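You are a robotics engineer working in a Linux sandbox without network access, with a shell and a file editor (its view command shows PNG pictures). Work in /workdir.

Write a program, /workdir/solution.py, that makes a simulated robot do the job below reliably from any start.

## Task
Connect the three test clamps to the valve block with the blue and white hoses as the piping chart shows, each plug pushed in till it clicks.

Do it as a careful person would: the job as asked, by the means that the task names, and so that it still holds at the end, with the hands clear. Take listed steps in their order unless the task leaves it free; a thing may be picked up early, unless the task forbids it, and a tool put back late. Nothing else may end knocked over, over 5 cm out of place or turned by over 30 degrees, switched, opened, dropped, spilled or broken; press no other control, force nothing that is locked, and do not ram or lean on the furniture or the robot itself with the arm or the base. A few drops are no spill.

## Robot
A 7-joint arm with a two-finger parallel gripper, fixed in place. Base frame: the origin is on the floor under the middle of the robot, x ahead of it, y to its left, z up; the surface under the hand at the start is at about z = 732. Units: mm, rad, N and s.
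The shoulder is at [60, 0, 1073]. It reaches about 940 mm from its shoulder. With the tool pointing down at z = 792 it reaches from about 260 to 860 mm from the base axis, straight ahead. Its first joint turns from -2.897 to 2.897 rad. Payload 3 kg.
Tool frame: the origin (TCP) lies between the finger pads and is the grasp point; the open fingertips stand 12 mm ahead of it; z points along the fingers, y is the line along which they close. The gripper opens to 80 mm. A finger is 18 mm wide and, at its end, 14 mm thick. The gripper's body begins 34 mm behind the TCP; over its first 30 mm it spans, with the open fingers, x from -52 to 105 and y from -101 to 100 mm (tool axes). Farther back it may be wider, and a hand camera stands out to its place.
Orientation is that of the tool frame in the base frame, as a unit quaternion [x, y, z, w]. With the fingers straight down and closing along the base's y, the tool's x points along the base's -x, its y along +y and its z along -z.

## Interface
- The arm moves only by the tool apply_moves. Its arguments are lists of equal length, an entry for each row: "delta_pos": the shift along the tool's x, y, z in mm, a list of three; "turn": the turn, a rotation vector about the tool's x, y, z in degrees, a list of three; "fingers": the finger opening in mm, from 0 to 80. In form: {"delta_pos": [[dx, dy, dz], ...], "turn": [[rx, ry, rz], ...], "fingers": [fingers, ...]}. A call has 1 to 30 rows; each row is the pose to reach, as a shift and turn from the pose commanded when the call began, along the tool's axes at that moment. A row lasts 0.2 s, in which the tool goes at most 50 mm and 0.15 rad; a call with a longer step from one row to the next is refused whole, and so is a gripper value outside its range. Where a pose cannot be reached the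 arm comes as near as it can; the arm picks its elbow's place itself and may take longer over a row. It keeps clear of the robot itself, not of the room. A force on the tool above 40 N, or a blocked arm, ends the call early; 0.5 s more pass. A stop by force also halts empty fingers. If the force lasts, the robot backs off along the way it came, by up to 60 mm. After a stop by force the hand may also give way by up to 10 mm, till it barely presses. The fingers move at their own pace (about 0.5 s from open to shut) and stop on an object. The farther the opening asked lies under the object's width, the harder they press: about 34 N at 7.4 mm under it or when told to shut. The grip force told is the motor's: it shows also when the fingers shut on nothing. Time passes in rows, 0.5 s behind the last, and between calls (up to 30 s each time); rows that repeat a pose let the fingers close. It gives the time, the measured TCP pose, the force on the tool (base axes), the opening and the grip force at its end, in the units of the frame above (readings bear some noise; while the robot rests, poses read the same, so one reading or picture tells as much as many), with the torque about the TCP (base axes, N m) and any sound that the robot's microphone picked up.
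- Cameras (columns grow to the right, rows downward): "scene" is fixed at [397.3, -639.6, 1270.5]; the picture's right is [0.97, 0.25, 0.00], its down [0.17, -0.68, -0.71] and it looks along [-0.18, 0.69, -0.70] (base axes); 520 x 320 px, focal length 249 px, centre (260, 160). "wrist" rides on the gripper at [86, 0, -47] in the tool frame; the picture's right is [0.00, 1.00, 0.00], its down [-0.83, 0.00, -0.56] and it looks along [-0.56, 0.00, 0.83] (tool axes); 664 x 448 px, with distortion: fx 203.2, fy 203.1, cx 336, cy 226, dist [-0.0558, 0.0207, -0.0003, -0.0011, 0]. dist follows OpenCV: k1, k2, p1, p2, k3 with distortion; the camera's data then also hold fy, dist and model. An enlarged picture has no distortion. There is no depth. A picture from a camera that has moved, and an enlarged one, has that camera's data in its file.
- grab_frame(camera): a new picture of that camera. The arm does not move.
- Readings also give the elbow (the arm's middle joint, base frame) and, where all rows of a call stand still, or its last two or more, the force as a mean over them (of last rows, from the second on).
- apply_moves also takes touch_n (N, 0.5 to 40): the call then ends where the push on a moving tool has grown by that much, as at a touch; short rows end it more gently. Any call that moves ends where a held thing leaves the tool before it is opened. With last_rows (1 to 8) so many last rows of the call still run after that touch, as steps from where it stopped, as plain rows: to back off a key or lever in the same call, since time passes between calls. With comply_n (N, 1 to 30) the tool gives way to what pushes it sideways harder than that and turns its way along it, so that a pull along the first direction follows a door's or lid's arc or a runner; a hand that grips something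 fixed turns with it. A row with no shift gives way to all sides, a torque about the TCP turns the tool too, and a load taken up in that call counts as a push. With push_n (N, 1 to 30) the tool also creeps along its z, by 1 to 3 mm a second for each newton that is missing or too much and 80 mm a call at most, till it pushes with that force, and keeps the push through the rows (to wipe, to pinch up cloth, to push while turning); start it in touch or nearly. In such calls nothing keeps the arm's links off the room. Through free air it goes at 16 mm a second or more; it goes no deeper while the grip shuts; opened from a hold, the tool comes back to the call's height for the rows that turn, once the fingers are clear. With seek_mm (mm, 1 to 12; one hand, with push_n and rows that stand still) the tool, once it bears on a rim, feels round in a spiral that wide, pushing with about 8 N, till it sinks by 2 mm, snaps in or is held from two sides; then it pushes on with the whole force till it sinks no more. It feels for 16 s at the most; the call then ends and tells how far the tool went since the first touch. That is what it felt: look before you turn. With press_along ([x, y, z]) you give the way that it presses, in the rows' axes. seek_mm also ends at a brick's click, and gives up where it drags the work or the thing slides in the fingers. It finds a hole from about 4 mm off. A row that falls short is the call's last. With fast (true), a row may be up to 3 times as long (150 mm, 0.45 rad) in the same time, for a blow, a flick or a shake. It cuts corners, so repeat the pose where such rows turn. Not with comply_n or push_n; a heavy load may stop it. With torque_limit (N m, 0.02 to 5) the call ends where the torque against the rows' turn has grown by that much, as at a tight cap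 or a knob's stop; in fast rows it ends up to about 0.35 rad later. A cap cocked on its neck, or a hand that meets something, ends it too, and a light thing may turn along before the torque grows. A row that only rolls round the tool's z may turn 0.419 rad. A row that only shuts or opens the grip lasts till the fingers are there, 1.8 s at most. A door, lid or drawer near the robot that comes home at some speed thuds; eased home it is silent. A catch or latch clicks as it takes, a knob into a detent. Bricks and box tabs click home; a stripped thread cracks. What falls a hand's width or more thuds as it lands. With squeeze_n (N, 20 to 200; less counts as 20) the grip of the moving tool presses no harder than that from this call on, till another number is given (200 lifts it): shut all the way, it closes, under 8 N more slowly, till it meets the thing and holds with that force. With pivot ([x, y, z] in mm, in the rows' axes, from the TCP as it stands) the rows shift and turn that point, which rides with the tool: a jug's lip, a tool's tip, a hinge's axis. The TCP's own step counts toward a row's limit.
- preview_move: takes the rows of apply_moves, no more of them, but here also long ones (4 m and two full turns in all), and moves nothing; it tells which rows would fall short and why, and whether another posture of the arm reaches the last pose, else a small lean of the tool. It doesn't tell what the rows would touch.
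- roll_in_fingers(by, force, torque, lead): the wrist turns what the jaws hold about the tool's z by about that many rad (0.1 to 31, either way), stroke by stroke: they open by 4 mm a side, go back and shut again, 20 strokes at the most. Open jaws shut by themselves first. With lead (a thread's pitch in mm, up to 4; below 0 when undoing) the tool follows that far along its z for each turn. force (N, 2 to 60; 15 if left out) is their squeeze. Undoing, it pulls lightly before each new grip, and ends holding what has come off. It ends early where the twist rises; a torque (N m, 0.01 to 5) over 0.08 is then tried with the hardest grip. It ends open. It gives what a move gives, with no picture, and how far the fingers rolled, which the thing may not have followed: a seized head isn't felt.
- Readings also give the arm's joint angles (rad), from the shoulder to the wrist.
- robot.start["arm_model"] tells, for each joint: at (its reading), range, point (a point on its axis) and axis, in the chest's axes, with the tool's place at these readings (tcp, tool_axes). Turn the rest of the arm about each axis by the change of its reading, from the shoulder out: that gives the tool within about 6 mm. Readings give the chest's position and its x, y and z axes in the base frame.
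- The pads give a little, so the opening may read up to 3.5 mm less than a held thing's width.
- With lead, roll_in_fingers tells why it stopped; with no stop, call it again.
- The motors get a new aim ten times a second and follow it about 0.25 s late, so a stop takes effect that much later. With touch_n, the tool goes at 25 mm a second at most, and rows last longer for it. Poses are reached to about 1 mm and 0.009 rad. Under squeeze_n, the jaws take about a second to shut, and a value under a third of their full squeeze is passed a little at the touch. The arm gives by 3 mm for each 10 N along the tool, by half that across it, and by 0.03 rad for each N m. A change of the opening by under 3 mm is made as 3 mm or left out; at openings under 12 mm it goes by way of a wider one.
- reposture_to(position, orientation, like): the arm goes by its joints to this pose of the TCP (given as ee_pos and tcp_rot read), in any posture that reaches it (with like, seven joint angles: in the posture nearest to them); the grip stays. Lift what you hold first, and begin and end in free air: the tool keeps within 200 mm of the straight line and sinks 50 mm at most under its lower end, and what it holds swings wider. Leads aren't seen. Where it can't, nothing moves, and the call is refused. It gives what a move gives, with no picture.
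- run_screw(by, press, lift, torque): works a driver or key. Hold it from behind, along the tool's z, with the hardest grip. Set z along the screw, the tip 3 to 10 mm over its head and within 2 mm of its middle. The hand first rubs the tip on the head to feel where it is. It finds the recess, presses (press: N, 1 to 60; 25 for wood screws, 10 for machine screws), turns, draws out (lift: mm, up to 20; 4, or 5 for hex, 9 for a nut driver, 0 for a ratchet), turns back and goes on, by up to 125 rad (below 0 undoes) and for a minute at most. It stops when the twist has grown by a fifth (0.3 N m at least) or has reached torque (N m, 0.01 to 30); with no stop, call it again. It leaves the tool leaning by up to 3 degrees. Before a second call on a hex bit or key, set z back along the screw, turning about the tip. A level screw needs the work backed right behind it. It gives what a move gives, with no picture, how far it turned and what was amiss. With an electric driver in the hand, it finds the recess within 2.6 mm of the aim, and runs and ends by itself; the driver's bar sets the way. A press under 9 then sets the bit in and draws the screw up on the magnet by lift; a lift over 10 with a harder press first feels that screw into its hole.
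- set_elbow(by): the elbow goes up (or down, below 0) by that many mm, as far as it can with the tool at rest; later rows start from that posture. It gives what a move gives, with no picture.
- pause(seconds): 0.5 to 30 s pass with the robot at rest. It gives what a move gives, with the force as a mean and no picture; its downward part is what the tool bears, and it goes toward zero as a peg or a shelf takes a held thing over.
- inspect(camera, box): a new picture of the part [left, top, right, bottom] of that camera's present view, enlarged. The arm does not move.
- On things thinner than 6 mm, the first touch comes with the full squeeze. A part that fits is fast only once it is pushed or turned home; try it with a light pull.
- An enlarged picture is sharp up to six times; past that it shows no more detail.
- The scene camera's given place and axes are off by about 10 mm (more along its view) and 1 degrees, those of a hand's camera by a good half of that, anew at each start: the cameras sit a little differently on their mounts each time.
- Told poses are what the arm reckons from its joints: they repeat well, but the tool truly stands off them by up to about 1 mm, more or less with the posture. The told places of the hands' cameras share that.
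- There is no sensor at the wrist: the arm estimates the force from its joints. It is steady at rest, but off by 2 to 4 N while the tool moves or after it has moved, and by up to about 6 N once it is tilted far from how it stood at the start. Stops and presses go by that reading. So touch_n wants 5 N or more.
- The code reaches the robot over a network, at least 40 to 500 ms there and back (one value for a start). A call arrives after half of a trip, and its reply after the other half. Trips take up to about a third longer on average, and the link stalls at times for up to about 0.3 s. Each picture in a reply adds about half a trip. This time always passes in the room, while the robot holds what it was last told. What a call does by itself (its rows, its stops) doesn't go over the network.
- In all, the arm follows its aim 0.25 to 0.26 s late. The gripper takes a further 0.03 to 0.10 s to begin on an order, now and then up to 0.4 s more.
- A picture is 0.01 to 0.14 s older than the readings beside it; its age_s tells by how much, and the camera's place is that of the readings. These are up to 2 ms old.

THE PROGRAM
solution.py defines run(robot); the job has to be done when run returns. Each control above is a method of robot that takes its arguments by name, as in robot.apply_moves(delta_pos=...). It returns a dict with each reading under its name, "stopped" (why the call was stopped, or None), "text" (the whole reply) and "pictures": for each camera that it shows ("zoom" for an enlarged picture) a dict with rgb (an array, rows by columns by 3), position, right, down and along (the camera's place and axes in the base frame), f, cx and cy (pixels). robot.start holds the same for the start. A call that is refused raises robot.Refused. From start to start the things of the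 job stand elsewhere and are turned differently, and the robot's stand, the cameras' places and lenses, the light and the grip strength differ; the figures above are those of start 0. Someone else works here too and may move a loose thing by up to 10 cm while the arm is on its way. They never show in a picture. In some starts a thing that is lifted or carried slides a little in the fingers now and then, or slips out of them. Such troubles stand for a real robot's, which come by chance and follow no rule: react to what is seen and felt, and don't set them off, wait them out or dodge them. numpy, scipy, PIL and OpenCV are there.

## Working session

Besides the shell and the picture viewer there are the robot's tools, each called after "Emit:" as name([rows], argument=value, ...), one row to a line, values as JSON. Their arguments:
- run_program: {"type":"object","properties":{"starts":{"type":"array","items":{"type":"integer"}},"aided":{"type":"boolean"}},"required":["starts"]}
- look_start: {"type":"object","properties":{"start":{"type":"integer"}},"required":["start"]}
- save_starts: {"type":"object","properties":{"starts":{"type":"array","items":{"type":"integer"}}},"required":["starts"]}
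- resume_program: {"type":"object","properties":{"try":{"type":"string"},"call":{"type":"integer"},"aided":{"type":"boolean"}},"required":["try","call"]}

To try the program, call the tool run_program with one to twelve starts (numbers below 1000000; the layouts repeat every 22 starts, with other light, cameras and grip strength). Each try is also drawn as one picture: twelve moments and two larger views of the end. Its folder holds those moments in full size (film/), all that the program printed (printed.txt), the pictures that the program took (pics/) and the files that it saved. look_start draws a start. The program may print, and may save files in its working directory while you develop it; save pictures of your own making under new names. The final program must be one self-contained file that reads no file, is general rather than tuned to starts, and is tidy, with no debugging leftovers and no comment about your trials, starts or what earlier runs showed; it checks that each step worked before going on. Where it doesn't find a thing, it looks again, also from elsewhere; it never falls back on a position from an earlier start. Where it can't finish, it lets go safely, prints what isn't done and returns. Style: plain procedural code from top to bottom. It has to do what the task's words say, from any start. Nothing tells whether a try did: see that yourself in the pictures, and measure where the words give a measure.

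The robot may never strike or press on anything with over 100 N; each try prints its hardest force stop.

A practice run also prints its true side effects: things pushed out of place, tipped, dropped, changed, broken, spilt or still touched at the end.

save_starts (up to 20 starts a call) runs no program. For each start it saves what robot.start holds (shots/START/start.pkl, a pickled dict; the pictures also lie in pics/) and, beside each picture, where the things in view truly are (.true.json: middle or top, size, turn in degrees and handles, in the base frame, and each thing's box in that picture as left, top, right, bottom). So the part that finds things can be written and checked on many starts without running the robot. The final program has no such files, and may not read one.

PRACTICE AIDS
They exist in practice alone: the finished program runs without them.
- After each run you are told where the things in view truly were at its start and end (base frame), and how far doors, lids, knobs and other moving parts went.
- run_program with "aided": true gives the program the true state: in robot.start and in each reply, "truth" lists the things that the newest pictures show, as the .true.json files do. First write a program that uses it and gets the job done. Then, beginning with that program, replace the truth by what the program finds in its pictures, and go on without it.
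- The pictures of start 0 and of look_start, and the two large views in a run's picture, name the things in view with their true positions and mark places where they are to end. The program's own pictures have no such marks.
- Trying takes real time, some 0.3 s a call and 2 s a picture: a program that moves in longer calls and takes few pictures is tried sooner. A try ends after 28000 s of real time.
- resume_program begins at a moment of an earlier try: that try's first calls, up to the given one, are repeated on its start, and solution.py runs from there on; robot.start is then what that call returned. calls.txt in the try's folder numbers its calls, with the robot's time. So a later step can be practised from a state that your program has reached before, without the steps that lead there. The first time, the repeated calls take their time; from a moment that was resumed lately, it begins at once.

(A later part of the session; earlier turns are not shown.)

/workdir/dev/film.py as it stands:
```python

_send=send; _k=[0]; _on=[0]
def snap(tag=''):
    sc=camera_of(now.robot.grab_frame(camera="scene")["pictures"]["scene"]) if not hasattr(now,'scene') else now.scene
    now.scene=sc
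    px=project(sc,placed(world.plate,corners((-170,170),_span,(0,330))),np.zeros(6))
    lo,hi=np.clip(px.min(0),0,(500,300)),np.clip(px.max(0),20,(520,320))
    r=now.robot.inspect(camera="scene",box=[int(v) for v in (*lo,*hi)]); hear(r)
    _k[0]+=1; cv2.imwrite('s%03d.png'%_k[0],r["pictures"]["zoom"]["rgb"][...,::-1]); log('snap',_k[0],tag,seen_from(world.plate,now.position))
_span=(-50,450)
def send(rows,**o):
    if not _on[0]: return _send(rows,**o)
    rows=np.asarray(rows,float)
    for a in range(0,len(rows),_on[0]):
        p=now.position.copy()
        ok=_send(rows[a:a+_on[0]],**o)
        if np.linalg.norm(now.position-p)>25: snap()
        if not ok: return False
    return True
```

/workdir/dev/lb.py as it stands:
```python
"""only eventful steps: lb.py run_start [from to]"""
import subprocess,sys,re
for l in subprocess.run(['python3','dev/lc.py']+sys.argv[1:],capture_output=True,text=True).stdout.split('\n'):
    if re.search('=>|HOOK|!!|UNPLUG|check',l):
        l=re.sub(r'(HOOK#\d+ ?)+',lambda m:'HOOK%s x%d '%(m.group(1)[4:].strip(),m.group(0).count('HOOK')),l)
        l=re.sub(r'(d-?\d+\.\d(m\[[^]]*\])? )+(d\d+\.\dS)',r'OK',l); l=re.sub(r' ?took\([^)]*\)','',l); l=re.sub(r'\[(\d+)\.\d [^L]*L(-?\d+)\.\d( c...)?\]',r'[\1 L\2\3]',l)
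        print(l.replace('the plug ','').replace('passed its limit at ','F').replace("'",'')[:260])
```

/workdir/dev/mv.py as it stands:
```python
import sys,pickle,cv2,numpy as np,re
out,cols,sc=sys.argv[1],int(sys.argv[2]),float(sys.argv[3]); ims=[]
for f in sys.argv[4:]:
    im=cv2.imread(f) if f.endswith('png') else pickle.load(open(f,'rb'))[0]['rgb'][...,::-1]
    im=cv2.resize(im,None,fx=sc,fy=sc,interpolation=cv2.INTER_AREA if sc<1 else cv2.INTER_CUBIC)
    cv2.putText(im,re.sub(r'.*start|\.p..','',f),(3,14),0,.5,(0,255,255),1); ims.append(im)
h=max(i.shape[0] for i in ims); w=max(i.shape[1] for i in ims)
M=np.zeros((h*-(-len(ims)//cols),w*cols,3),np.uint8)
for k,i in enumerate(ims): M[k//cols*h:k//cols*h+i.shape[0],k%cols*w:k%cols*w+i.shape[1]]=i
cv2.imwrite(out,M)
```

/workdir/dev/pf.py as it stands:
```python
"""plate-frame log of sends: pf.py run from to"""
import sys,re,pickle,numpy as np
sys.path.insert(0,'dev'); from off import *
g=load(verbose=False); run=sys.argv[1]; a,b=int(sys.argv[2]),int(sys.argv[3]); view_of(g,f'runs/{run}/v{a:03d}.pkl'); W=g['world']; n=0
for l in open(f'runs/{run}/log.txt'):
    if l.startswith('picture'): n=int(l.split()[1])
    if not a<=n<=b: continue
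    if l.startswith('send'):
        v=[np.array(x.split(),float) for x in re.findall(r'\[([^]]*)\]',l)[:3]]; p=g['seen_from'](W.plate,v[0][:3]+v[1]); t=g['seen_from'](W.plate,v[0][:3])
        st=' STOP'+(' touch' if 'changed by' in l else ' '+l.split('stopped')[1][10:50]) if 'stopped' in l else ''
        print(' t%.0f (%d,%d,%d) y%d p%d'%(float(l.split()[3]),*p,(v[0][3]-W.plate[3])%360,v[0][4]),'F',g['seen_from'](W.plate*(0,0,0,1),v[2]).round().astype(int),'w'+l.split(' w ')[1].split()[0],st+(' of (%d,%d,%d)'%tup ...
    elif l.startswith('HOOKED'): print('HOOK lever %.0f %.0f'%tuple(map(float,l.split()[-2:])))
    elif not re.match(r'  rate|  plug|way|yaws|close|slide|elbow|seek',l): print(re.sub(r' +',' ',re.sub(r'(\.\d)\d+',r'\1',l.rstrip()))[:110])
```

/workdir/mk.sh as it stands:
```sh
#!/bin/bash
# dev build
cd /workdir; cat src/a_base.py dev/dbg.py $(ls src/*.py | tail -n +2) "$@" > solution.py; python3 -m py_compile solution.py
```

Emit:
run_program(starts=[221,222,223,224,226,229,230,239,240,241,231,233])

```text
start 221: the program ran to its end; ended at 869 s after 344 calls; force stops 0; side effects: none; picture: runs/038_start221/film.png
truly, at the start (base frame, mm): blue test hose middle [533.0, 273.0, 724.0]; blue hose plug middle [629.0, 323.0, 728.0], turned -152.0 degrees; blue hose plug middle [649.0, 286.0, 728.0], turned -153.0 degrees; blue test hose middle [666.0, 507.0, 724.0]; blue hose plug middle [779.0, 498.0, 728.0], turned 165.0 degrees; blue hose plug middle [768.0, 458.0, 728.0], turned 165.0 degrees; blue test hose middle [686.0, -237.0, 724.0]; blue hose plug middle [797.0, -261.0, 728.0], turned 157.0 degrees; blue hose plug middle [780.0, -300.0, 728.0], turned 157.0 degrees; white test hose middle [692.0, 374.0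, 724.0]; white hose plug middle [805.0, 364.0, 728.0], turned 164.0 degrees; white hose plug middle [793.0, 323.0, 728.0], turned 164.0 degrees; white test hose middle [600.0, -161.0, 724.0]; white hose plug middle [717.0, -153.0, 728.0], turned 158.0 degrees; white hose plug middle [701.0, -192.0, 728.0], turned 156.0 degrees; white test hose middle [618.0, -323.0, 724.0]
truly, at the end (base frame, mm): blue test hose middle [581.0, 187.0, 823.0]; blue hose plug middle [672.0, 174.0, 783.0], turned -59.0 degrees; blue hose plug middle [538.0, 74.0, 794.0], turned -117.0 degrees; blue test hose middle [616.0, 148.0, 837.0]; blue hose plug middle [672.0, 74.0, 783.0], turned -115.0 degrees; blue hose plug middle [538.0, 192.0, 794.0], turned -112.0 degrees; blue test hose middle [612.0, 2.0, 885.0]; blue hose plug middle [672.0, -25.0, 783.0], turned -30.0 degrees; blue hose plug middle [538.0, -44.0, 794.0], turned -169.0 degrees; white test hose middle [614.0, 44.0, 864.0]; white hose plug middle [538.0, 26.0, 794.0], turned -179.0 degrees; white hose plug middle [672.0, 126.0, 783.0], turned -59.0 degrees; white test hose middle [595.0, -35.0, 873.0]; white hose plug middle [672.0, -73.0, 783.0], turned -57.0 degrees; white hose plug middle [538.0, -92.0, 794.0], turned -164.0 degrees; white test hose middle [630.0, 103.0, 860.0]
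1A to Y OUT: the plug was taken badly; trying again
All six hoses are connected.

start 222: the program ran to its end; ended at 1116 s after 420 calls; force stops 0; side effects: none; picture: runs/038_start222/film.png
truly, at the start (base frame, mm): blue test hose middle [175.0, 673.0, 732.0]; blue hose plug middle [258.0, 747.0, 728.0], turned -149.0 degrees; blue hose plug middle [280.0, 711.0, 728.0], turned -150.0 degrees; blue test hose middle [152.0, 751.0, 724.0]; blue hose plug middle [227.0, 836.0, 728.0], turned -142.0 degrees; blue hose plug middle [253.0, 803.0, 728.0], turned -142.0 degrees; blue test hose middle [519.0, 193.0, 724.0]; blue hose plug middle [573.0, 293.0, 728.0], turned -129.0 degrees; blue hose plug middle [605.0, 267.0, 728.0], turned -130.0 degrees; white test hose middle [108.0, 609.0, 724.0]; white hose plug middle [166.0, 706.0, 728.0], turned -132.0 degrees; white hose plug middle [197.0, 678.0, 728.0], turned -131.0 degrees; white test hose middle [394.0, 218.0, 724.0]; white hose plug middle [481.0, 294.0, 728.0], turned -157.0 degrees; white hose plug middle [498.0, 255.0, 728.0], turned -157.0 degrees; white test hose middle [611.0, 225.0, 724.0]
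truly, at the end (base frame, mm): blue test hose middle [230.0, 493.0, 836.0]; blue hose plug middle [317.0, 492.0, 783.0], turned -65.0 degrees; blue hose plug middle [138.0, 481.0, 794.0], turned -38.0 degrees; blue test hose middle [165.0, 493.0, 816.0]; blue hose plug middle [246.0, 563.0, 783.0], turned -12.0 degrees; blue hose plug middle [222.0, 397.0, 794.0], turned -27.0 degrees; blue test hose middle [362.0, 375.0, 892.0]; blue hose plug middle [306.0, 314.0, 794.0], turned -96.0 degrees; blue hose plug middle [387.0, 421.0, 783.0], turned 156.0 degrees; white test hose middle [261.0, 484.0, 873.0]; white hose plug middle [173.0, 447.0, 794.0], turned -70.0 degrees; white hose plug middle [351.0, 458.0, 782.0], turned -71.0 degrees; white test hose middle [207.0, 459.0, 825.0]; white hose plug middle [256.0, 363.0, 794.0], turned 34.0 degrees; white hose plug middle [280.0, 529.0, 783.0], turned -28.0 degrees; white test hose middle [332.0, 365.0, 852.0]
1B to Y IN: the plug was taken badly; trying again
1B to Y IN: the plug was taken badly; trying again
1B to Y IN: the fingers met something beside the plug; trying again
All six hoses are connected.

start 223: the program ran to its end; ended at 894 s after 354 calls; force stops 1, the hardest at 40 N; side effects: none; picture: runs/038_start223/film.png
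truly, at the start (base frame, mm): blue test hose middle [317.0, 574.0, 724.0]; blue hose plug middle [376.0, 669.0, 728.0], turned -138.0 degrees; blue hose plug middle [409.0, 643.0, 728.0], turned -131.0 degrees; blue test hose middle [60.0, 648.0, 724.0]; blue hose plug middle [143.0, 726.0, 728.0], turned -148.0 degrees; blue hose plug middle [165.0, 690.0, 728.0], turned -148.0 degrees; blue test hose middle [653.0, 98.0, 724.0]; blue hose plug middle [712.0, 195.0, 728.0], turned -132.0 degrees; blue hose plug middle [743.0, 167.0, 728.0], turned -132.0 degrees; white test hose middle [274.0, 519.0, 728.0]; white hose plug middle [348.0, 608.0, 728.0], turned -32.0 degrees; white hose plug middle [371.0, 574.0, 728.0], turned 40.0 degrees; white test hose middle [558.0, 168.0, 724.0]; white hose plug middle [632.0, 253.0, 728.0], turned -142.0 degrees; white hose plug middle [658.0, 220.0, 728.0], turned -142.0 degrees; white test hose middle [743.0, -31.0, 724.0]
truly, at the end (base frame, mm): blue test hose middle [371.0, 464.0, 863.0]; blue hose plug middle [280.0, 410.0, 794.0], turned -85.0 degrees; blue hose plug middle [458.0, 422.0, 783.0], turned -66.0 degrees; blue test hose middle [345.0, 433.0, 873.0]; blue hose plug middle [387.0, 492.0, 783.0], turned -16.0 degrees; blue hose plug middle [364.0, 326.0, 794.0], turned -25.0 degrees; blue test hose middle [500.0, 304.0, 893.0]; blue hose plug middle [447.0, 243.0, 794.0], turned -126.0 degrees; blue hose plug middle [529.0, 351.0, 783.0], turned -166.0 degrees; white test hose middle [423.0, 386.0, 872.0]; white hose plug middle [421.0, 458.0, 783.0], turned -74.0 degrees; white hose plug middle [397.0, 293.0, 794.0], turned -72.0 degrees; white test hose middle [496.0, 300.0, 878.0]; white hose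 plug middle [563.0, 317.0, 783.0], turned 17.0 degrees; white hose plug middle [481.0, 210.0, 794.0], turned -119.0 degrees; white test hose middle [405.0, 408.0, 857.0]
All six hoses are connected.

start 224: the program ran to its end; ended at 1136 s after 427 calls; force stops 0; side effects: none; picture: runs/038_start224/film.png
truly, at the start (base frame, mm): blue test hose middle [420.0, 295.0, 724.0]; blue hose plug middle [531.0, 320.0, 728.0], turned -178.0 degrees; blue hose plug middle [532.0, 278.0, 728.0], turned -178.0 degrees; blue test hose middle [282.0, 491.0, 724.0]; blue hose plug middle [396.0, 483.0, 728.0], turned 165.0 degrees; blue hose plug middle [385.0, 442.0, 728.0], turned 165.0 degrees; blue test hose middle [394.0, -277.0, 724.0]; blue hose plug middle [507.0, -263.0, 728.0], turned 177.0 degrees; blue hose plug middle [505.0, -305.0, 728.0], turned 177.0 degrees; white test hose middle [493.0, 380.0, 724.0]; white hose plug middle [607.0, 384.0, 728.0], turned 171.0 degrees; white hose plug middle [600.0, 342.0, 728.0], turned 171.0 degrees; white test hose middle [317.0, -169.0, 724.0]; white hose plug middle [434.0, -177.0, 728.0], turned 152.0 degrees; white hose plug middle [414.0, -213.0, 728.0], turned 151.0 degrees; white test hose middle [390.0, -410.0, 724.0]
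truly, at the end (base frame, mm): blue test hose middle [395.0, 157.0, 871.0]; blue hose plug middle [472.0, 174.0, 783.0], turned -43.0 degrees; blue hose plug middle [338.0, 74.0, 794.0], turned -40.0 degrees; blue test hose middle [429.0, 167.0, 877.0]; blue hose plug middle [472.0, 74.0, 783.0], turned -103.0 degrees; blue hose plug middle [338.0, 192.0, 794.0], turned -107.0 degrees; blue test hose middle [429.0, -86.0, 792.0]; blue hose plug middle [338.0, -44.0, 794.0], turned -74.0 degrees; blue hose plug middle [472.0, -26.0, 783.0], turned 139.0 degrees; white test hose middle [398.0, 59.0, 868.0]; white hose plug middle [472.0, 126.0, 783.0], turned -116.0 degrees; white hose plug middle [338.0, 26.0, 794.0], turned -101.0 degrees; white test hose middle [417.0, -43.0, 877.0]; white hose plug middle [338.0, -91.0, 794.0], turned -44.0 degrees; white hose plug middle [472.0, -74.0, 783.0], turned -145.0 degrees; white test hose middle [408.0, 113.0, 883.0]
2B to X IN: the plug was taken badly; trying again
All six hoses are connected.

start 226: the program ran to its end; ended at 3462 s after 1340 calls; force stops 6, the hardest at 40 N; side effects: none; picture: runs/038_start226/film.png
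truly, at the start (base frame, mm): blue test hose middle [334.0, 274.0, 724.0]; blue hose plug middle [440.0, 313.0, 728.0], turned -170.0 degrees; blue hose plug middle [447.0, 272.0, 728.0], turned -170.0 degrees; blue test hose middle [514.0, 439.0, 724.0]; blue hose plug middle [621.0, 477.0, 728.0], turned -171.0 degrees; blue hose plug middle [628.0, 436.0, 728.0], turned -171.0 degrees; blue test hose middle [472.0, -237.0, 726.0]; blue hose plug middle [584.0, -246.0, 728.0], turned 163.0 degrees; blue hose plug middle [574.0, -287.0, 728.0], turned 166.0 degrees; white test hose middle [545.0, 361.0, 724.0]; white hose plug middle [659.0, 355.0, 728.0], turned 166.0 degrees; white hose plug middle [649.0, 314.0, 728.0], turned 166.0 degrees; white test hose middle [450.0, -174.0, 729.0]; white hose plug middle [562.0, -153.0, 728.0], turned 162.0 degrees; white hose plug middle [542.0, -190.0, 728.0], turned 147.0 degrees; white test hose middle [445.0, -412.0, 724.0]
truly, at the end (base frame, mm): blue test hose middle [492.0, 173.0, 835.0]; blue hose plug middle [388.0, 192.0, 794.0], turned -110.0 degrees; blue hose plug middle [522.0, 74.0, 783.0], turned -118.0 degrees; blue test hose middle [478.0, 67.0, 798.0]; blue hose plug middle [388.0, 74.0, 794.0], turned -78.0 degrees; blue hose plug middle [522.0, 174.0, 783.0], turned -53.0 degrees; blue test hose middle [442.0, 11.0, 873.0]; blue hose plug middle [388.0, -44.0, 794.0], turned 61.0 degrees; blue hose plug middle [522.0, -26.0, 783.0], turned -61.0 degrees; white test hose middle [429.0, 125.0, 853.0]; white hose plug middle [522.0, 126.0, 783.0], turned -116.0 degrees; white hose plug middle [388.0, 26.0, 794.0], turned -101.0 degrees; white test hose middle [441.0, -36.0, 854.0]; white hose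 plug middle [522.0, -74.0, 783.0], turned -55.0 degrees; white hose plug middle [388.0, -92.0, 794.0], turned 167.0 degrees; white test hose middle [495.0, 134.0, 844.0]
2B to X IN: the plug did not click into port 2B; trying again
2B to X IN: the plug did not click into port 2B; trying again
2B to X IN: the plug was taken badly; trying again
2B to X IN: the plug did not click into port 2B; trying again
2B to X IN: the plug did not click into port 2B; trying again
2B to X IN: the plug is not where it was seen; trying again
2B to X IN: the plug did not click into port 2B; trying again
2B to X IN: the plug was taken badly; trying again
2B to X IN: the plug did not click into port 2B; trying again
2B to X IN: the plug was taken badly; trying again
2B to X IN: the plug did not click into port 2B; trying again
2B to X IN: the plug did not click into port 2B; trying again
2B to X IN: the plug did not click into port 2B; trying again
2B to X IN: the plug did not click into port 2B; trying again
2B to X IN: the plug did not click into port 2B; trying again
3B to Z IN: the plug was taken badly; trying again
3B to Z IN: the plug was taken badly; trying again
Not connected: none, but the last check failed

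start 229: the program ran to its end; ended at 1131 s after 434 calls; force stops 0; side effects: none; picture: runs/038_start229/film.png
truly, at the start (base frame, mm): blue test hose middle [424.0, 402.0, 724.0]; blue hose plug middle [537.0, 396.0, 728.0], turned 166.0 degrees; blue hose plug middle [527.0, 356.0, 728.0], turned 166.0 degrees; blue test hose middle [515.0, 527.0, 724.0]; blue hose plug middle [626.0, 528.0, 728.0], turned 175.0 degrees; blue hose plug middle [623.0, 487.0, 728.0], turned 175.0 degrees; blue test hose middle [317.0, -175.0, 724.0]; blue hose plug middle [429.0, -157.0, 728.0], turned 178.0 degrees; blue hose plug middle [428.0, -199.0, 728.0], turned 178.0 degrees; white test hose middle [412.0, 493.0, 724.0]; white hose plug middle [525.0, 485.0, 728.0], turned 165.0 degrees; white hose plug middle [514.0, 444.0, 728.0], turned 165.0 degrees; white test hose middle [373.0, -86.0, 724.0]; white hose plug middle [484.0, -67.0, 728.0], turned 179.0 degrees; white hose plug middle [484.0, -109.0, 728.0], turned 179.0 degrees; white test hose middle [444.0, -299.0, 724.0]
truly, at the end (base frame, mm): blue test hose middle [422.0, 245.0, 872.0]; blue hose plug middle [338.0, 292.0, 794.0], turned -111.0 degrees; blue hose plug middle [472.0, 174.0, 783.0], turned -121.0 degrees; blue test hose middle [455.0, 186.0, 822.0]; blue hose plug middle [472.0, 274.0, 783.0], turned -115.0 degrees; blue hose plug middle [338.0, 174.0, 794.0], turned -119.0 degrees; blue test hose middle [411.0, 81.0, 881.0]; blue hose plug middle [472.0, 74.0, 783.0], turned -146.0 degrees; blue hose plug middle [338.0, 56.0, 794.0], turned 176.0 degrees; white test hose middle [377.0, 210.0, 845.0]; white hose plug middle [338.0, 126.0, 794.0], turned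 -40.0 degrees; white hose plug middle [472.0, 226.0, 783.0], turned -115.0 degrees; white test hose middle [424.0, 16.0, 883.0]; white hose plug middle [338.0, 8.0, 794.0], turned -15.0 degrees; white hose plug middle [472.0, 26.0, 783.0], turned -148.0 degrees; white test hose middle [429.0, 222.0, 877.0]
1A to Y OUT: the plug was taken badly; trying again
1A to Y OUT: the plug was taken badly; trying again
3B to Z IN: the plug was held up or lost on its way; trying again
All six hoses are connected.

start 230: the program ran to its end; ended at 1220 s after 518 calls; force stops 0; side effects: none; picture: runs/038_start230/film.png
truly, at the start (base frame, mm): blue test hose middle [56.0, 576.0, 724.0]; blue hose plug middle [153.0, 635.0, 728.0], turned -159.0 degrees; blue hose plug middle [168.0, 596.0, 728.0], turned -159.0 degrees; blue test hose middle [89.0, 742.0, 724.0]; blue hose plug middle [181.0, 808.0, 728.0], turned -155.0 degrees; blue hose plug middle [199.0, 770.0, 728.0], turned -155.0 degrees; blue test hose middle [546.0, 259.0, 726.0]; blue hose plug middle [628.0, 338.0, 728.0], turned -106.0 degrees; blue hose plug middle [651.0, 303.0, 728.0], turned -141.0 degrees; white test hose middle [-1.0, 651.0, 725.0]; white hose plug middle [88.0, 722.0, 728.0], turned 28.0 degrees; white hose plug middle [108.0, 685.0, 728.0], turned -152.0 degrees; white test hose middle [474.0, 267.0, 726.0]; white hose plug middle [519.0, 351.0, 728.0], turned -154.0 degrees; white hose plug middle [537.0, 313.0, 728.0], turned 160.0 degrees; white test hose middle [665.0, 121.0, 724.0]
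truly, at the end (base frame, mm): blue test hose middle [267.0, 557.0, 873.0]; blue hose plug middle [174.0, 516.0, 794.0], turned -64.0 degrees; blue hose plug middle [352.0, 527.0, 783.0], turned -73.0 degrees; blue test hose middle [225.0, 501.0, 819.0]; blue hose plug middle [281.0, 598.0, 783.0], turned -15.0 degrees; blue hose plug middle [258.0, 432.0, 794.0], turned -12.0 degrees; blue test hose middle [376.0, 413.0, 885.0]; blue hose plug middle [423.0, 457.0, 783.0], turned 63.0 degrees; blue hose plug middle [341.0, 349.0, 794.0], turned 81.0 degrees; white test hose middle [344.0, 474.0, 841.0]; white hose plug middle [291.0, 399.0, 794.0], turned -66.0 degrees; white hose plug middle [315.0, 564.0, 783.0], turned -15.0 degrees; white test hose middle [376.0, 379.0, 843.0]; white hose plug middle [457.0, 423.0, 783.0], turned -29.0 degrees; white hose plug middle [375.0, 315.0, 794.0], turned -101.0 degrees; white test hose middle [290.0, 524.0, 870.0]
1B to Y IN: the plug was taken badly; trying again
1B to Y IN: the plug is not where it was seen; trying again
1B to Y IN: the plug was held up or lost on its way; trying again
3A to Z OUT: the plug did not click into port Z OUT; trying again
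3A to Z OUT: the plug was taken badly; trying again
All six hoses are connected.

start 239: the program ran to its end; ended at 1339 s after 539 calls; force stops 0; side effects: none; picture: runs/038_start239/film.png
truly, at the start (base frame, mm): blue test hose middle [527.0, 388.0, 727.0]; blue hose plug middle [639.0, 378.0, 728.0], turned 161.0 degrees; blue hose plug middle [626.0, 338.0, 728.0], turned 164.0 degrees; blue test hose middle [546.0, 507.0, 724.0]; blue hose plug middle [659.0, 517.0, 728.0], turned 174.0 degrees; blue hose plug middle [655.0, 475.0, 728.0], turned 174.0 degrees; blue test hose middle [537.0, -219.0, 724.0]; blue hose plug middle [635.0, -160.0, 728.0], turned -160.0 degrees; blue hose plug middle [649.0, -200.0, 728.0], turned -160.0 degrees; white test hose middle [398.0, 374.0, 724.0]; white hose plug middle [485.0, 447.0, 728.0], turned -151.0 degrees; white hose plug middle [505.0, 410.0, 728.0], turned -150.0 degrees; white test hose middle [349.0, -154.0, 724.0]; white hose plug middle [453.0, -108.0, 728.0], turned -167.0 degrees; white hose plug middle [463.0, -149.0, 728.0], turned -167.0 degrees; white test hose middle [593.0, -317.0, 724.0]
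truly, at the end (base frame, mm): blue test hose middle [421.0, 232.0, 803.0]; blue hose plug middle [522.0, 224.0, 783.0], turned -58.0 degrees; blue hose plug middle [388.0, 124.0, 794.0], turned -85.0 degrees; blue test hose middle [483.0, 213.0, 863.0]; blue hose plug middle [388.0, 242.0, 794.0], turned -110.0 degrees; blue hose plug middle [522.0, 124.0, 783.0], turned -117.0 degrees; blue test hose middle [471.0, -27.0, 842.0]; blue hose plug middle [522.0, 24.0, 783.0], turned -176.0 degrees; blue hose plug middle [388.0, 6.0, 794.0], turned 150.0 degrees; white test hose middle [458.0, 95.0, 831.0]; white hose plug middle [388.0, 76.0, 794.0], turned 102.0 degrees; white hose plug middle [522.0, 176.0, 783.0], turned -59.0 degrees; white test hose middle [471.0, -29.0, 886.0]; white hose plug middle [388.0, -42.0, 794.0], turned -45.0 degrees; white hose plug middle [522.0, -24.0, 783.0], turned -145.0 degrees; white test hose middle [478.0, 172.0, 870.0]
1B to Y IN: the plug is not where it was seen; trying again
2B to X IN: the plug has shifted in the fingers; trying again
2B to X IN: the plug is not where it was seen; trying again
2B to X IN: the plug is not where it was seen; trying again
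2B to X IN: the plug was taken badly; trying again
2B to X IN: the plug was taken badly; trying again
2B to X IN: the plug is not where it was seen; trying again
All six hoses are connected.

start 240: the program ran to its end; ended at 993 s after 386 calls; force stops 4, the hardest at 40 N; side effects: none; picture: runs/038_start240/film.png
truly, at the start (base frame, mm): blue test hose middle [256.0, 667.0, 730.0]; blue hose plug middle [324.0, 730.0, 728.0], turned -115.0 degrees; blue hose plug middle [361.0, 711.0, 728.0], turned -113.0 degrees; blue test hose middle [51.0, 698.0, 724.0]; blue hose plug middle [81.0, 808.0, 728.0], turned -115.0 degrees; blue hose plug middle [118.0, 790.0, 728.0], turned -115.0 degrees; blue test hose middle [561.0, 242.0, 726.0]; blue hose plug middle [660.0, 294.0, 728.0], turned -169.0 degrees; blue hose plug middle [675.0, 256.0, 728.0], turned -166.0 degrees; white test hose middle [195.0, 604.0, 724.0]; white hose plug middle [266.0, 693.0, 728.0], turned -141.0 degrees; white hose plug middle [293.0, 661.0, 728.0], turned -98.0 degrees; white test hose middle [474.0, 239.0, 725.0]; white hose plug middle [538.0, 334.0, 728.0], turned -135.0 degrees; white hose plug middle [566.0, 304.0, 728.0], turned 45.0 degrees; white test hose middle [612.0, 145.0, 724.0]
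truly, at the end (base frame, mm): blue test hose middle [304.0, 542.0, 828.0]; blue hose plug middle [210.0, 481.0, 794.0], turned -64.0 degrees; blue hose plug middle [388.0, 492.0, 783.0], turned -85.0 degrees; blue test hose middle [250.0, 498.0, 825.0]; blue hose plug middle [317.0, 563.0, 783.0], turned -10.0 degrees; blue hose plug middle [293.0, 397.0, 794.0], turned -20.0 degrees; blue test hose middle [455.0, 362.0, 880.0]; blue hose plug middle [376.0, 314.0, 794.0], turned -111.0 degrees; blue hose plug middle [458.0, 421.0, 783.0], turned -160.0 degrees; white test hose middle [319.0, 441.0, 882.0]; white hose plug middle [327.0, 364.0, 794.0], turned 150.0 degrees; white hose plug middle [351.0, 529.0, 783.0], turned 94.0 degrees; white test hose middle [481.0, 329.0, 886.0]; white hose plug middle [411.0, 280.0, 794.0], turned -122.0 degrees; white hose plug middle [492.0, 387.0, 783.0], turned -160.0 degrees; white test hose middle [332.0, 485.0, 872.0]
3A to Z OUT: the plug did not click into port 3A; trying again
3B to Z IN: the plug was taken badly; trying again
All six hoses are connected.

start 241: the program ran to its end; ended at 918 s after 351 calls; force stops 0; side effects: none; picture: runs/038_start241/film.png
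truly, at the start (base frame, mm): blue test hose middle [205.0, 545.0, 726.0]; blue hose plug middle [289.0, 622.0, 728.0], turned -89.0 degrees; blue hose plug middle [309.0, 587.0, 728.0], turned -148.0 degrees; blue test hose middle [88.0, 683.0, 724.0]; blue hose plug middle [133.0, 787.0, 728.0], turned -124.0 degrees; blue hose plug middle [168.0, 763.0, 728.0], turned -124.0 degrees; blue test hose middle [723.0, 268.0, 724.0]; blue hose plug middle [782.0, 365.0, 728.0], turned -131.0 degrees; blue hose plug middle [814.0, 338.0, 728.0], turned -131.0 degrees; white test hose middle [152.0, 575.0, 726.0]; white hose plug middle [187.0, 684.0, 728.0], turned -123.0 degrees; white hose plug middle [223.0, 662.0, 728.0], turned -121.0 degrees; white test hose middle [572.0, 247.0, 724.0]; white hose plug middle [648.0, 334.0, 728.0], turned -147.0 degrees; white hose plug middle [671.0, 298.0, 728.0], turned -147.0 degrees; white test hose middle [758.0, 204.0, 724.0]
truly, at the end (base frame, mm): blue test hose middle [367.0, 531.0, 861.0]; blue hose plug middle [280.0, 481.0, 794.0], turned -73.0 degrees; blue hose plug middle [458.0, 492.0, 783.0], turned -71.0 degrees; blue test hose middle [325.0, 507.0, 852.0]; blue hose plug middle [388.0, 563.0, 783.0], turned -67.0 degrees; blue hose plug middle [364.0, 397.0, 794.0], turned -92.0 degrees; blue test hose middle [469.0, 397.0, 886.0]; blue hose plug middle [529.0, 421.0, 783.0], turned 15.0 degrees; blue hose plug middle [447.0, 314.0, 794.0], turned -126.0 degrees; white test hose middle [370.0, 464.0, 875.0]; white hose plug middle [422.0, 529.0, 783.0], turned -14.0 degrees; white hose plug middle [398.0, 363.0, 794.0], turned -40.0 degrees; white test hose middle [490.0, 367.0, 878.0]; white hose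 plug middle [563.0, 388.0, 783.0], turned 16.0 degrees; white hose plug middle [481.0, 280.0, 794.0], turned -121.0 degrees; white test hose middle [386.0, 444.0, 866.0]
All six hoses are connected.

start 231: the program ran to its end; ended at 1072 s after 407 calls; force stops 1, the hardest at 40 N; side effects: none; picture: runs/038_start231/film.png
truly, at the start (base frame, mm): blue test hose middle [286.0, 565.0, 729.0]; blue hose plug middle [338.0, 640.0, 728.0], turned -21.0 degrees; blue hose plug middle [389.0, 537.0, 728.0], turned -80.0 degrees; blue test hose middle [21.0, 599.0, 724.0]; blue test hose middle [664.0, 232.0, 724.0]; blue hose plug middle [672.0, 346.0, 728.0], turned -105.0 degrees; blue hose plug middle [713.0, 335.0, 728.0], turned -105.0 degrees; white test hose middle [144.0, 607.0, 724.0]; white test hose middle [481.0, 127.0, 724.0]; white hose plug middle [534.0, 227.0, 728.0], turned -129.0 degrees; white hose plug middle [567.0, 200.0, 728.0], turned -129.0 degrees; white test hose middle [628.0, -50.0, 724.0]; white hose plug middle [671.0, 55.0, 728.0], turned -123.0 degrees; white hose plug middle [706.0, 32.0, 728.0], turned -123.0 degrees; piping chart middle [567.0, 614.0, 853.0], turned -34.0 degrees
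truly, at the end (base frame, mm): blue test hose middle [318.0, 469.0, 794.0]; blue hose plug middle [209.0, 410.0, 794.0], turned -61.0 degrees; blue hose plug middle [388.0, 421.0, 783.0], turned -59.0 degrees; blue test hose middle [360.0, 384.0, 798.0]; blue hose plug middle [293.0, 326.0, 794.0], turned -29.0 degrees; blue hose plug middle [317.0, 492.0, 783.0], turned -9.0 degrees; blue test hose middle [396.0, 327.0, 885.0]; blue hose plug middle [458.0, 351.0, 783.0], turned 5.0 degrees; blue hose plug middle [376.0, 243.0, 794.0], turned -110.0 degrees; white test hose middle [288.0, 397.0, 828.0]; white hose plug middle [327.0, 292.0, 794.0], turned -21.0 degrees; white hose plug middle [351.0, 458.0, 783.0], turned -70.0 degrees; white test hose middle [433.0, 293.0, 886.0]; white hose plug middle [492.0, 317.0, 783.0], turned 15.0 degrees; white hose plug middle [410.0, 210.0, 794.0], turned -120.0 degrees; white test hose middle [330.0, 399.0, 839.0]
1A to Y OUT: the plug was taken badly; trying again
1A to Y OUT: the plug was taken badly; trying again
1B to Y IN: the plug was taken badly; trying again
All six hoses are connected.

start 233: the program ran to its end; ended at 1223 s after 464 calls; force stops 0; side effects: none; picture: runs/038_start233/film.png
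truly, at the start (base frame, mm): blue test hose middle [97.0, 640.0, 726.0]; blue hose plug middle [194.0, 687.0, 728.0], turned -165.0 degrees; blue hose plug middle [215.0, 652.0, 728.0], turned -162.0 degrees; blue test hose middle [-38.0, 737.0, 724.0]; blue hose plug middle [43.0, 816.0, 728.0], turned -146.0 degrees; blue hose plug middle [66.0, 782.0, 728.0], turned -146.0 degrees; blue test hose middle [488.0, 165.0, 724.0]; blue hose plug middle [558.0, 255.0, 728.0], turned -138.0 degrees; blue hose plug middle [586.0, 223.0, 728.0], turned -138.0 degrees; white test hose middle [75.0, 700.0, 726.0]; white hose plug middle [154.0, 783.0, 728.0], turned -143.0 degrees; white hose plug middle [176.0, 748.0, 728.0], turned 131.0 degrees; white test hose middle [421.0, 226.0, 724.0]; white hose plug middle [486.0, 319.0, 728.0], turned -136.0 degrees; white hose plug middle [515.0, 289.0, 728.0], turned -136.0 degrees; white test hose middle [618.0, 155.0, 724.0]
truly, at the end (base frame, mm): blue test hose middle [217.0, 459.0, 847.0]; blue hose plug middle [139.0, 480.0, 794.0], turned 103.0 degrees; blue hose plug middle [317.0, 492.0, 783.0], turned 171.0 degrees; blue test hose middle [181.0, 512.0, 805.0]; blue hose plug middle [222.0, 397.0, 794.0], turned 35.0 degrees; blue hose plug middle [246.0, 563.0, 783.0], turned -86.0 degrees; blue test hose middle [410.0, 349.0, 816.0]; blue hose plug middle [305.0, 314.0, 794.0], turned -52.0 degrees; blue hose plug middle [388.0, 421.0, 783.0], turned -148.0 degrees; white test hose middle [279.0, 454.0, 857.0]; white hose plug middle [280.0, 529.0, 783.0], turned -64.0 degrees; white hose plug middle [256.0, 364.0, 794.0], turned -84.0 degrees; white test hose middle [357.0, 365.0, 884.0]; white hose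 plug middle [421.0, 388.0, 783.0], turned 16.0 degrees; white hose plug middle [339.0, 280.0, 794.0], turned -105.0 degrees; white test hose middle [266.0, 506.0, 852.0]
2B to X IN: the plug has shifted in the fingers; trying again
All six hoses are connected.
```

```bash
cd /workdir; for s in 221 222 223 224 229 230 231 233 239 240 241; do echo "--- $s"; python3 dev/lb.py 038_start$s | grep -v "OK check \[\]" | head -12; done
```

```text
--- 221
#12 t82 1A Y OUT blue 1A: #15[44 L-2] => was taken badly
--- 222
#26 t267 1B Y IN white 1B: => was taken badly
#29 t302 1B Y IN white 1B: #32[43 L-18] => was taken badly
#33 t331 1B Y IN white 1B: => the fingers met something beside the plug
#35 t354 1B Y IN white 1B: UNPLUG#36 !!pop@#37 #38[40 L-2] 1B,y300,t105 #39[40 L-4] OK
--- 223
#17 t137 1B Y IN white -: aside#17 !!F40@#17 #21[38 L0] 1B,y245,t90 #22[39 L1] OK
--- 224
#27 t263 X OUT 2A blue -: #30[38 L0] XOUT,y250,t85 #31[40 L-2] d1.0 d8.6m[-0.3-0.0] d10.3 d11.4 d14.5 #32[37 L-0] d5.2 d13.6 HOOK#32 x1 #33[37 L-0] OK
#45 t488 X IN 2B white X IN: #48[51 L-21] => was taken badly
#59 t659 Z OUT 3A blue 3A: UNPLUG#60 !!pop@#61 #62[41 L-5] 3A,y225,t-70 #63[39 L-9] d-0.7 d-0.3m[-1.7-1.5] #64[41 L-4] OK
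#65 t765 Z OUT 3A blue 3A: UNPLUG#66 !!pop@#67 #68[39 L-4] 3A,y225,t-75 #69[39 L-1] OK
--- 229
#12 t82 1A Y OUT blue 1A: aside#12 #16[39 L-19] => was taken badly
#17 t138 1A Y OUT blue 1A: #20[40 L-21] => was taken badly
#65 t742 Z OUT 3A blue 3A: UNPLUG#66 !!pop@#67 #68[39 L-0] 3A,y240,t-75 #69[38 L-4] OK
#76 t902 Z IN 3B white -: aside#76 #80[38 L0] 3B,y215,t-75 !!left the tool@#80 => was held up or lost on its way
--- 230
#19 t135 1B Y IN white -: #22[45 L0 c0.4] => was taken badly
#28 t216 1B Y IN white 1B: => is not where it was seen
#31 t234 1B Y IN white 1B: #35[40 L0] !!left the tool@#35 => was held up or lost on its way
#66 t681 Z OUT 3A blue -: #69[39 L-2] ZOUT,y205,t-55 #70[41 L-2] d1.2 d14.0m[4 L4] d-0.1 d8.0m[2 L-1] d-0.3 d12.5m[-6.02.6] => did not click into port Z OUT !!thud@#72
#79 t882 Z OUT 3A blue Z OUT: aside#79 aside#80 aside#81 #85[47 L-2] => was taken badly
--- 231
#12 t81 1A Y OUT blue 1A: #15[44 L0] => was taken badly
#16 t115 1A Y OUT blue 1A: #19[45 L-11] => was taken badly
#26 t256 1B Y IN white -: aside#26 #30[37 L0] 1B,y245,t95 #31[19 L-44 c0.0] #32[38 L3] OK HOOK#32 x2 
#33 t357 1B Y IN white 1B: !!F40@#35 #36[44 L3] => was taken badly
#42 t461 X OUT 2A blue -: aside#42 !!thud@#42 #46[37 L0] XOUT,y250,t105 #47[37 L5] OK
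--- 233
#12 t73 1A Y OUT blue 1A: UNPLUG#13 !!pop@#14 #15[41 L1] 1A,y300,t85 #16[40 L-1] OK
#34 t382 X OUT 2A blue -: aside#34 #38[40 L-4] XOUT,y300,t85 #39[42 L-5] OK HOOK#39 x2 SHRUG
#45 t556 X IN 2B white -: #49[39 L-3] XIN,y245,t85 #50[40 L-44 c0.3] #51[41 L-1] d0.8 d13.9m[-0.74.4] #52[42 L-44 c0.4] #53[38 L11] => has shifted in the fingers
#69 t844 Z OUT 3A blue 3A: UNPLUG#70 !!pop@#71 #72[40 L-3] 3A,y225,t-70 #73[39 L-3] OK
#74 t908 Z OUT 3A blue 3A: UNPLUG#75 !!pop@#76 #77[39 L-5] 3A,y225,t-75 #78[40 L-2] OK
--- 239
#23 t214 1B Y IN white 1B: => is not where it was seen
#42 t411 X IN 2B white -: #46[38 L-2] XIN,y245,t85 #47[39 L5] d0.3 d12.7m[2.82.4] #48[37 L7] d-0.6 d11.6m[2.73.2] d12.2 d12.3 d12.2 d12.4 d12.9 #49[36 L10] => has shifted in the fingers
#55 t571 X IN 2B white X IN: UNPLUG#56 !!pop@#57 #58[39 L-2] XIN,y245,t90 #59[39 L-0] OK
#60 t642 X IN 2B white X IN: => is not where it was seen
#62 t658 X IN 2B white X IN: => is not where it was seen
#64 t674 X IN 2B white X IN: #67[44 L-3] => was taken badly
#68 t701 X IN 2B white X IN: aside#68 #72[46 L-5] => was taken badly
#73 t767 X IN 2B white X IN: => is not where it was seen
#84 t865 Z OUT 3A blue -: #87[40 L0] 3A,y225,t-75 #88[42 L-1] d1.8 d14.1m[5.41.7] #89[40 L2] d0.1 d7.9m[0 L1] OK
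#91 t967 Z OUT 3A blue 3A: aside#91 aside#92 aside#93 UNPLUG#94 !!pop@#95 #96[40 L-5] 3A,y225,t-80 #97[40 L-5] OK
--- 240
#17 t149 1B Y IN white -: aside#17 !!F40@#17 #21[37 L2] 1B,y245,t75 #22[38 L0] OK
#51 t618 Z OUT 3A blue -: #54[38 L-17] 3A,y195,t-75 #55[39 L1] d2.6 d7.7 d8.1 !!F40@#55 #56[38 L2] d3.1 !!F40@#56 #57[38 L-0] d2.2 d8.0m[-0.51.3] d8.4 d9.7 !!F40@#57 => did not click into port 3A
#68 t842 Z IN 3B white -: #71[39 L13] => was taken badly
--- 241
```

```bash
cd /workdir; python3 dev/lc.py 038_start226 | sed 's/took([^)]*)//' | cut -c1-330 | sed -n 7,20p
```

```text
#38 t458 X IN 2B white -:  #42[37.1 -7.3(-9.3) L0.0] XIN,y240,t85 #43[38.5 -12.5(-10.5) L-0.0] d0.8 d8.5m[-2.9-0.8] d9.2 d9.6 d11.5 d15.4S
#44 t537 X IN 2B white X IN:  #47[38.0 -1.1(-8.6) L-4.0] #48[40.2 -6.9(-7.6) L-4.3] d-3.4 d-3.0m[0.5 -0.5] #49[37.7 -5.7(-7.2) L-3.6] d-4.8 d1.8m[-2.2-2.1 ] #50[36.5 -9.2(-6.4) L-6.4] d-4.8 d-4.5m[1.50.2] => the plug did not click into port 2B
#51 t666 X IN 2B white X IN: aside#51  #55[38.5 -4.0(-8.5) L-4.7] #56[39.8 -12.7(-8.7) L-0.0] d-3.4 d9.6m[-1.00.3] d11.2 d11.6 d11.6 d11.8 d11.5 #57[37.2 -6.4(-10.9) L-4.3] d0.3 d8.7m[1.1 -0.1] d9.8 !!passed its limit at 40@#57 #58[37.5 -8.7(-8.5) L-1.4] d0.7 d8.9m[1.1 -0.2] d10.2 !!passed its limit at 40@#58 => the plug did not
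#59 t870 X IN 2B white X IN:  #62[39.5 -3.0(-6.5) L-19.1] => the plug was taken badly
#63 t901 X IN 2B white X IN:  #66[38.0 -2.0(-6.7) L-1.9] #67[39.3 -7.1(-6.8) L-2.1] d-3.6 d8.5m[1.3 -0.8] d10.4 d10.8 d11.0 d12.2 d13.0 #68[35.9 -9.7(-7.0) L-5.0] d-0.1 d7.5m[2.8 -0.8 ] d8.8 d9.6 d10.3 d10.8 d11.9 #69[33.4 -13.5(-8.5) L-6.4] d-5.3 => the plug did not click into port 2B
#70 t1076 X IN 2B white X IN:  #73[37.3 -3.8(-8.3) L-1.2] #74[39.0 -10.5(-8.5) L-0.7] d5.5 d9.2 d9.9 d11.1 d12.0 d12.9 #75[34.9 -13.6(-9.6) L2.1] d6.7 d8.7 d9.0 d9.4 d9.7 d10.3 #76[33.8 -15.8(-11.8) L-0.0] d-5.0 => the plug did not click into port 2B !!blocked (forearm on something outside)@#76
#77 t1232 X IN 2B white X IN: => the plug is not where it was seen
#79 t1256 X IN 2B white X IN:  #82[39.2 -0.4(-8.6) L-0.4] #83[40.4 -5.3(-7.3) L1.4] d0.5 d7.7m[-0.2-0.2] d7.9 d7.9 d9.7 d10.4 d11.2 #84[39.4 -10.2(-6.2) L-0.0] d3.8 d9.7 d9.8 d10.3 d10.8 d10.9 #85[38.1 -6.9(-8.4) L-3.6] d1.2 d7.8m[1.40.1] d9.2 d9.6 d10.2 d10.3 d11.2 => the plug did not click into port 2B
#86 t1454 X IN 2B white X IN: aside#86 !!left the tool@#86 aside#87  #92[45.9 -1.4(-8.1) L0.0] => the plug was taken badly
#93 t1555 X IN 2B white X IN:  #97[38.6 -3.4(-8.6) L-3.3] #98[40.5 -8.5(-8.5) L-4.3] d3.6 d9.3 d9.4 d10.0 d11.5 d12.6 #99[37.6 -12.5(-8.5) L0.7] d5.8 d9.0 d9.3 d9.3 d9.6 d10.8 #100[35.5 -9.0(-10.7) L-5.0] d0.1 d7.7m[2.2 -0.1] d8.8 d8.8 d9.1 d9.5 d10.4 => the plug did not click into port 2B
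#101 t1750 X IN 2B white X IN: aside#101  #105[45.8 -1.4(-7.9) L-6.2] => the plug was taken badly
#106 t1822 X IN 2B white X IN: aside#106 aside#107  #112[39.4 -2.4(-7.9) L-4.0] #113[42.3 -9.7(-7.7) L-2.9] d5.5 d10.5 d11.0 d11.4 d12.5 d13.9 #114[38.8 -8.8(-8.8) L-0.0] d3.6 d9.7 d9.8 d10.4 d10.5 d10.8 #115[38.2 -10.8(-8.8) L2.1] d2.6 d9.6 d10.0 d10.2 d10.2 d10.5 => the plug did not click into port 2B
#116 t2078 X IN 2B white X IN:  #119[38.2 -1.7(-7.7) L-2.6] #120[40.8 -9.3(-7.3) L-0.0] d5.6 d10.8 d11.1 d11.4 d11.8 d12.8 #121[38.7 -10.4(-8.4) L0.7] d5.0 d10.0 d10.2 d10.5 d10.9 d11.5 #122[37.1 -7.5(-9.5) L-4.3] d2.8 d9.3 d9.4 d9.9 d9.9 d10.4 => the plug did not click into port 2B
#123 t2259 X IN 2B white X IN: aside#123  #128[40.8 -4.6(-8.1) L0.0 c0.5] #129[42.5 -6.0(-8.7) L-6.4] d-3.8 d-1.4m[0.7 -1.5] #130[39.6 -9.2(-7.2) L-0.0] d-3.8 d9.0m[-0.10.1] d9.9 d10.9 d11.4 d12.2 d13.1 #131[36.4 -10.3(-8.3) L-5.0] d0.7 d9.0m[3.2 -0.4] d9.7 d10.3 d11.0 d11.9 d12.9 => the plug did not click into port 2B
```

```bash
cd /workdir; python3 dev/pf.py 038_start226 56 57 | cut -c1-130 | head -50; python3 dev/pf.py 038_start226 76 76 | cut -c1-170;  grep -h "^second" runs/038_start226/log.txt | cut -c1-12 | tr '\n' ' '; python3 dev/mv.py v/a.png 3 0.75 runs/038_start226/v044.pkl runs/038_start226/v051.pkl runs/038_start226/v056.pkl runs/038_start226/v057.pkl runs/038_start226/v070.pkl runs/038_start226/v077.pkl
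```

```text
picture 56
held 39.8 0.0 -12.7 (-8.7) lean -0.0 clear 0.8 width 14.6
 t756 (63,-33,97) y254 p-43 F [ 1 -1  1] w14.6 
 t758 (64,-33,97) y254 p-43 F [ 1 -2  2] w14.6  STOP touch of (64,-34,84)
 t759 (64,-33,96) y254 p-43 F [ 0 -1  3] w14.6  STOP touch of (64,-34,84)
depth -3.4
depth 9.6 moved [-1.0 0.3]
 t767 (64,-33,81) y254 p-43 F [-4  1 16] w14.6 
depth 11.2 [-5. 3. 14.] rock 0 torque 0.3
 t768 (64,-33,81) y254 p-43 F [-3 -1 23] w14.6 
depth 11.6 [-4. 1. 21.] rock 0 torque 0.3
 t770 (64,-33,81) y254 p-43 F [-2  0 27] w14.6 
 t771 (65,-31,81) y254 p-39 F [-2 -3 26] w14.6 
 t772 (64,-35,80) y254 p-46 F [ 0  2 28] w14.6 
 t774 (64,-33,81) y254 p-43 F [-1 -1 26] w14.6 
depth 11.6 [-2. 0. 23.] rock 4 torque 0.5
 t775 (64,-33,81) y254 p-43 F [ 1 -2 28] w14.6 
 t776 (64,-31,81) y254 p-39 F [ 2 -3 25] w14.6 
 t778 (64,-35,80) y254 p-46 F [ 2  2 29] w14.6 
 t779 (64,-33,80) y254 p-43 F [ 1 -1 29] w14.6 
depth 11.8 [ 0. 1. 27.] rock 4 torque 0.2
 t781 (64,-33,80) y254 p-43 F [ 1 -2 27] w14.6 
 t782 (65,-30,81) y254 p-36 F [ 0 -5 23] w14.6 
 t784 (63,-35,80) y254 p-46 F [ 1  0 27] w14.6 
 t786 (64,-33,81) y254 p-43 F [ 1 -1 26] w14.6 
depth 11.5 [ 0. 1. 24.] rock 7 torque 0.2
 t787 (64,-33,82) y254 p-43 F [0 0 4] w14.6 
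 t790 (64,-33,149) y254 p-43 F [ 0 -2 -1] w14.6 
picture 57
held 37.2 0.5 -6.4 (-10.9) lean -4.3 clear 0.8 width 14.6
 t794 (65,-30,95) y254 p-40 F [0 0 1] w14.6 
 t795 (65,-30,95) y254 p-40 F [0 0 0] w14.6  STOP touch of (65,-30,82)
 t797 (66,-30,90) y254 p-40 F [ 1 -3  1] w14.6  STOP touch of (65,-30,82)
depth 0.3
depth 8.7 moved [ 1.1 -0.1]
 t805 (65,-32,80) y254 p-40 F [-4  0 19] w14.6 
depth 9.8 [-4. 1. 19.] rock 0 torque 0.2
 t806 (65,-32,81) y254 p-40 F [-6 -2 29] w14.6  STOP  the force on the tool passed its limit  of (64,-31,72)
 t807 (65,-32,81) y255 p-41 F [-1 -1  5] w14.6 
 t811 (65,-32,148) y255 p-41 F [ 0 -1 -1] w14.6 
picture 76
held 33.8 0.1 -15.8 (-11.8) lean -0.0 clear 0.8 width 14.2
 t1192 (59,-37,93) y244 p-43 F [ 0 -2  0] w14.0 
 t1193 (60,-38,92) y244 p-43 F [0 0 2] w14.0  STOP touch of (61,-36,78)
 t1194 (60,-37,91) y244 p-43 F [0 0 4] w14.0  STOP touch of (61,-36,78)
depth -5.0
 t1195 (60,-37,91) y244 p-42 F [1 0 3] w14.0 
 t1198 (60,-37,149) y244 p-42 F [ 2 -1  0] w14.0 
TROUBLE the plug did not click into port 2B
 t1202 (60,-37,199) y244 p-42 F [ 0 -1 -1] w14.0 
spot [160. 280. 16.3] 0.7
 t1217 (74,211,227) y39 p33 F [ 0 -1  0] w14.0 
 t1226 (159,280,54) y39 p47 F [0 0 1] w14.0 
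 t1228 (159,283,49) y39 p47 F [ 0 -1 -1] w14.0  STOP  the arm was blocked (forearm on somethi of (159,279,18)
 t1229 (160,284,49) y39 p47 F [ 0 -1 -1] w29.0 
 t1232 (146,271,86) y39 p47 F [0 0 0] w29.0 
===== X IN 2B white X IN
 t1237 (130,270,308) y187 p22 F [1 0 1] w29.0 
 t1239 (129,267,318) y179 p22 F [1 2 2] w29.0 
second 285.0 second 315.0 second 300.0 second 300.0 second 255.0 second 300.0 second 245.0 second 300.0 second 245.0 second 245.0 second 245.0 second 300.0 second 245.0 second 245.0 second 300.0 second 255.0 second 270.0 
```

View /workdir/v/a.png

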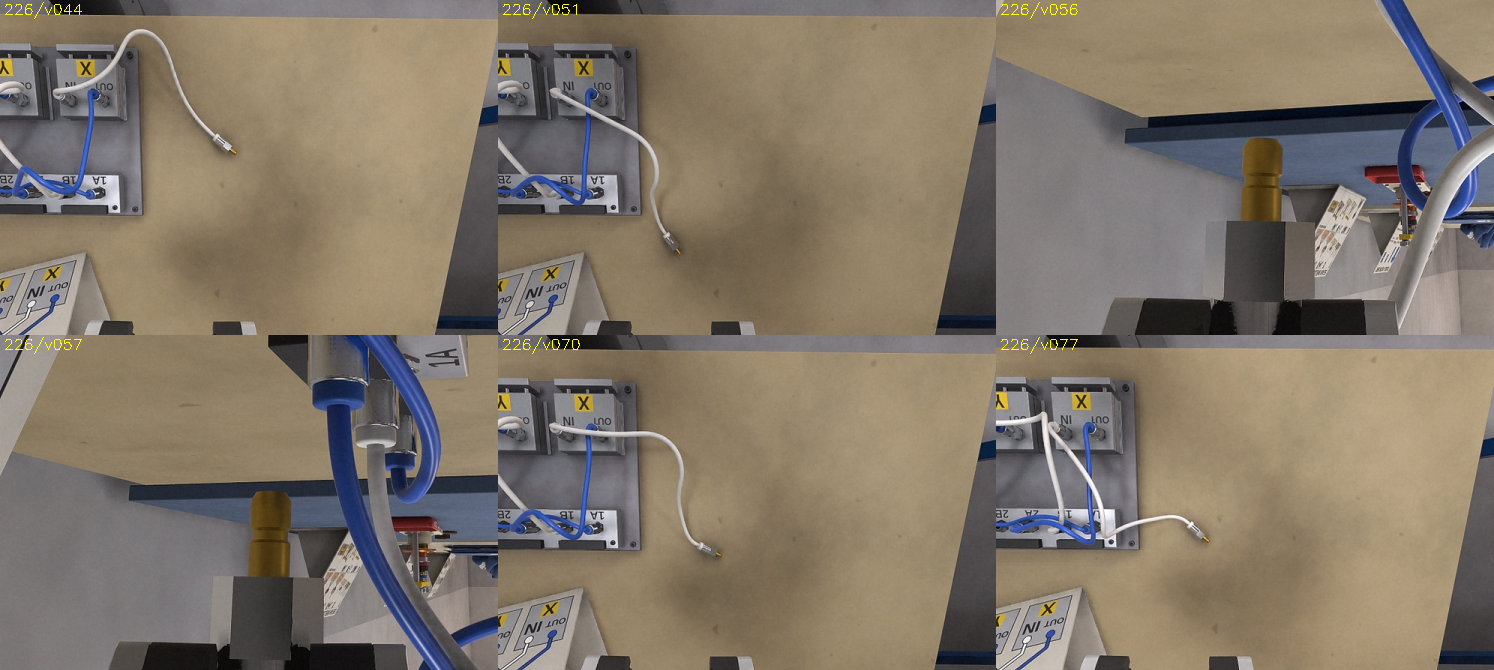

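```bash
cd /workdir; awk '/^picture 76$/,/^picture 77$/' runs/038_start226/log.txt | grep -A0 "blocked" | sed 's/  */ /g' | cut -c1-330; python3 dev/resume.py 038_start226 56 'global _span; _span=(-130,170)
yaw=now.pose[3]; snap(); plug_sits_well(True)
go(plugging_pose("2B",yaw,-50.),rest=2); take_picture(); snap()
go(plugging_pose("2B",yaw,-6.),rest=2); take_picture(); snap()
free=now.force
go(plugging_pose("2B",yaw,8.),step=4.,touch_n=7); go(plugging_pose("2B",yaw,8.),step=4.,touch_n=8); feel_for_hole(3.5); take_picture(); snap()
push_home("2B",yaw,free); take_picture(); snap()
go(np.r_[now.position, now.pose[3:]]); rise(150.); rise(300.); take_picture(); snap()'; cat dev/film.py >> solution.py
```

```text
send 6 t 1227.6 to [614.4 331.18 738.65 39.41 47. 0. ] err [-0.2 3.42 31.05] F [-0.3 -0.6 -0.9] w 14.0 q [ 2.49 -1.44 -2.05 1.94 -2.55 0.53 -1.87] stopped in row 4: the arm was blocked (forearm on something outside); the commanded pose is now the measured one 
273 753.3 s inspect
```

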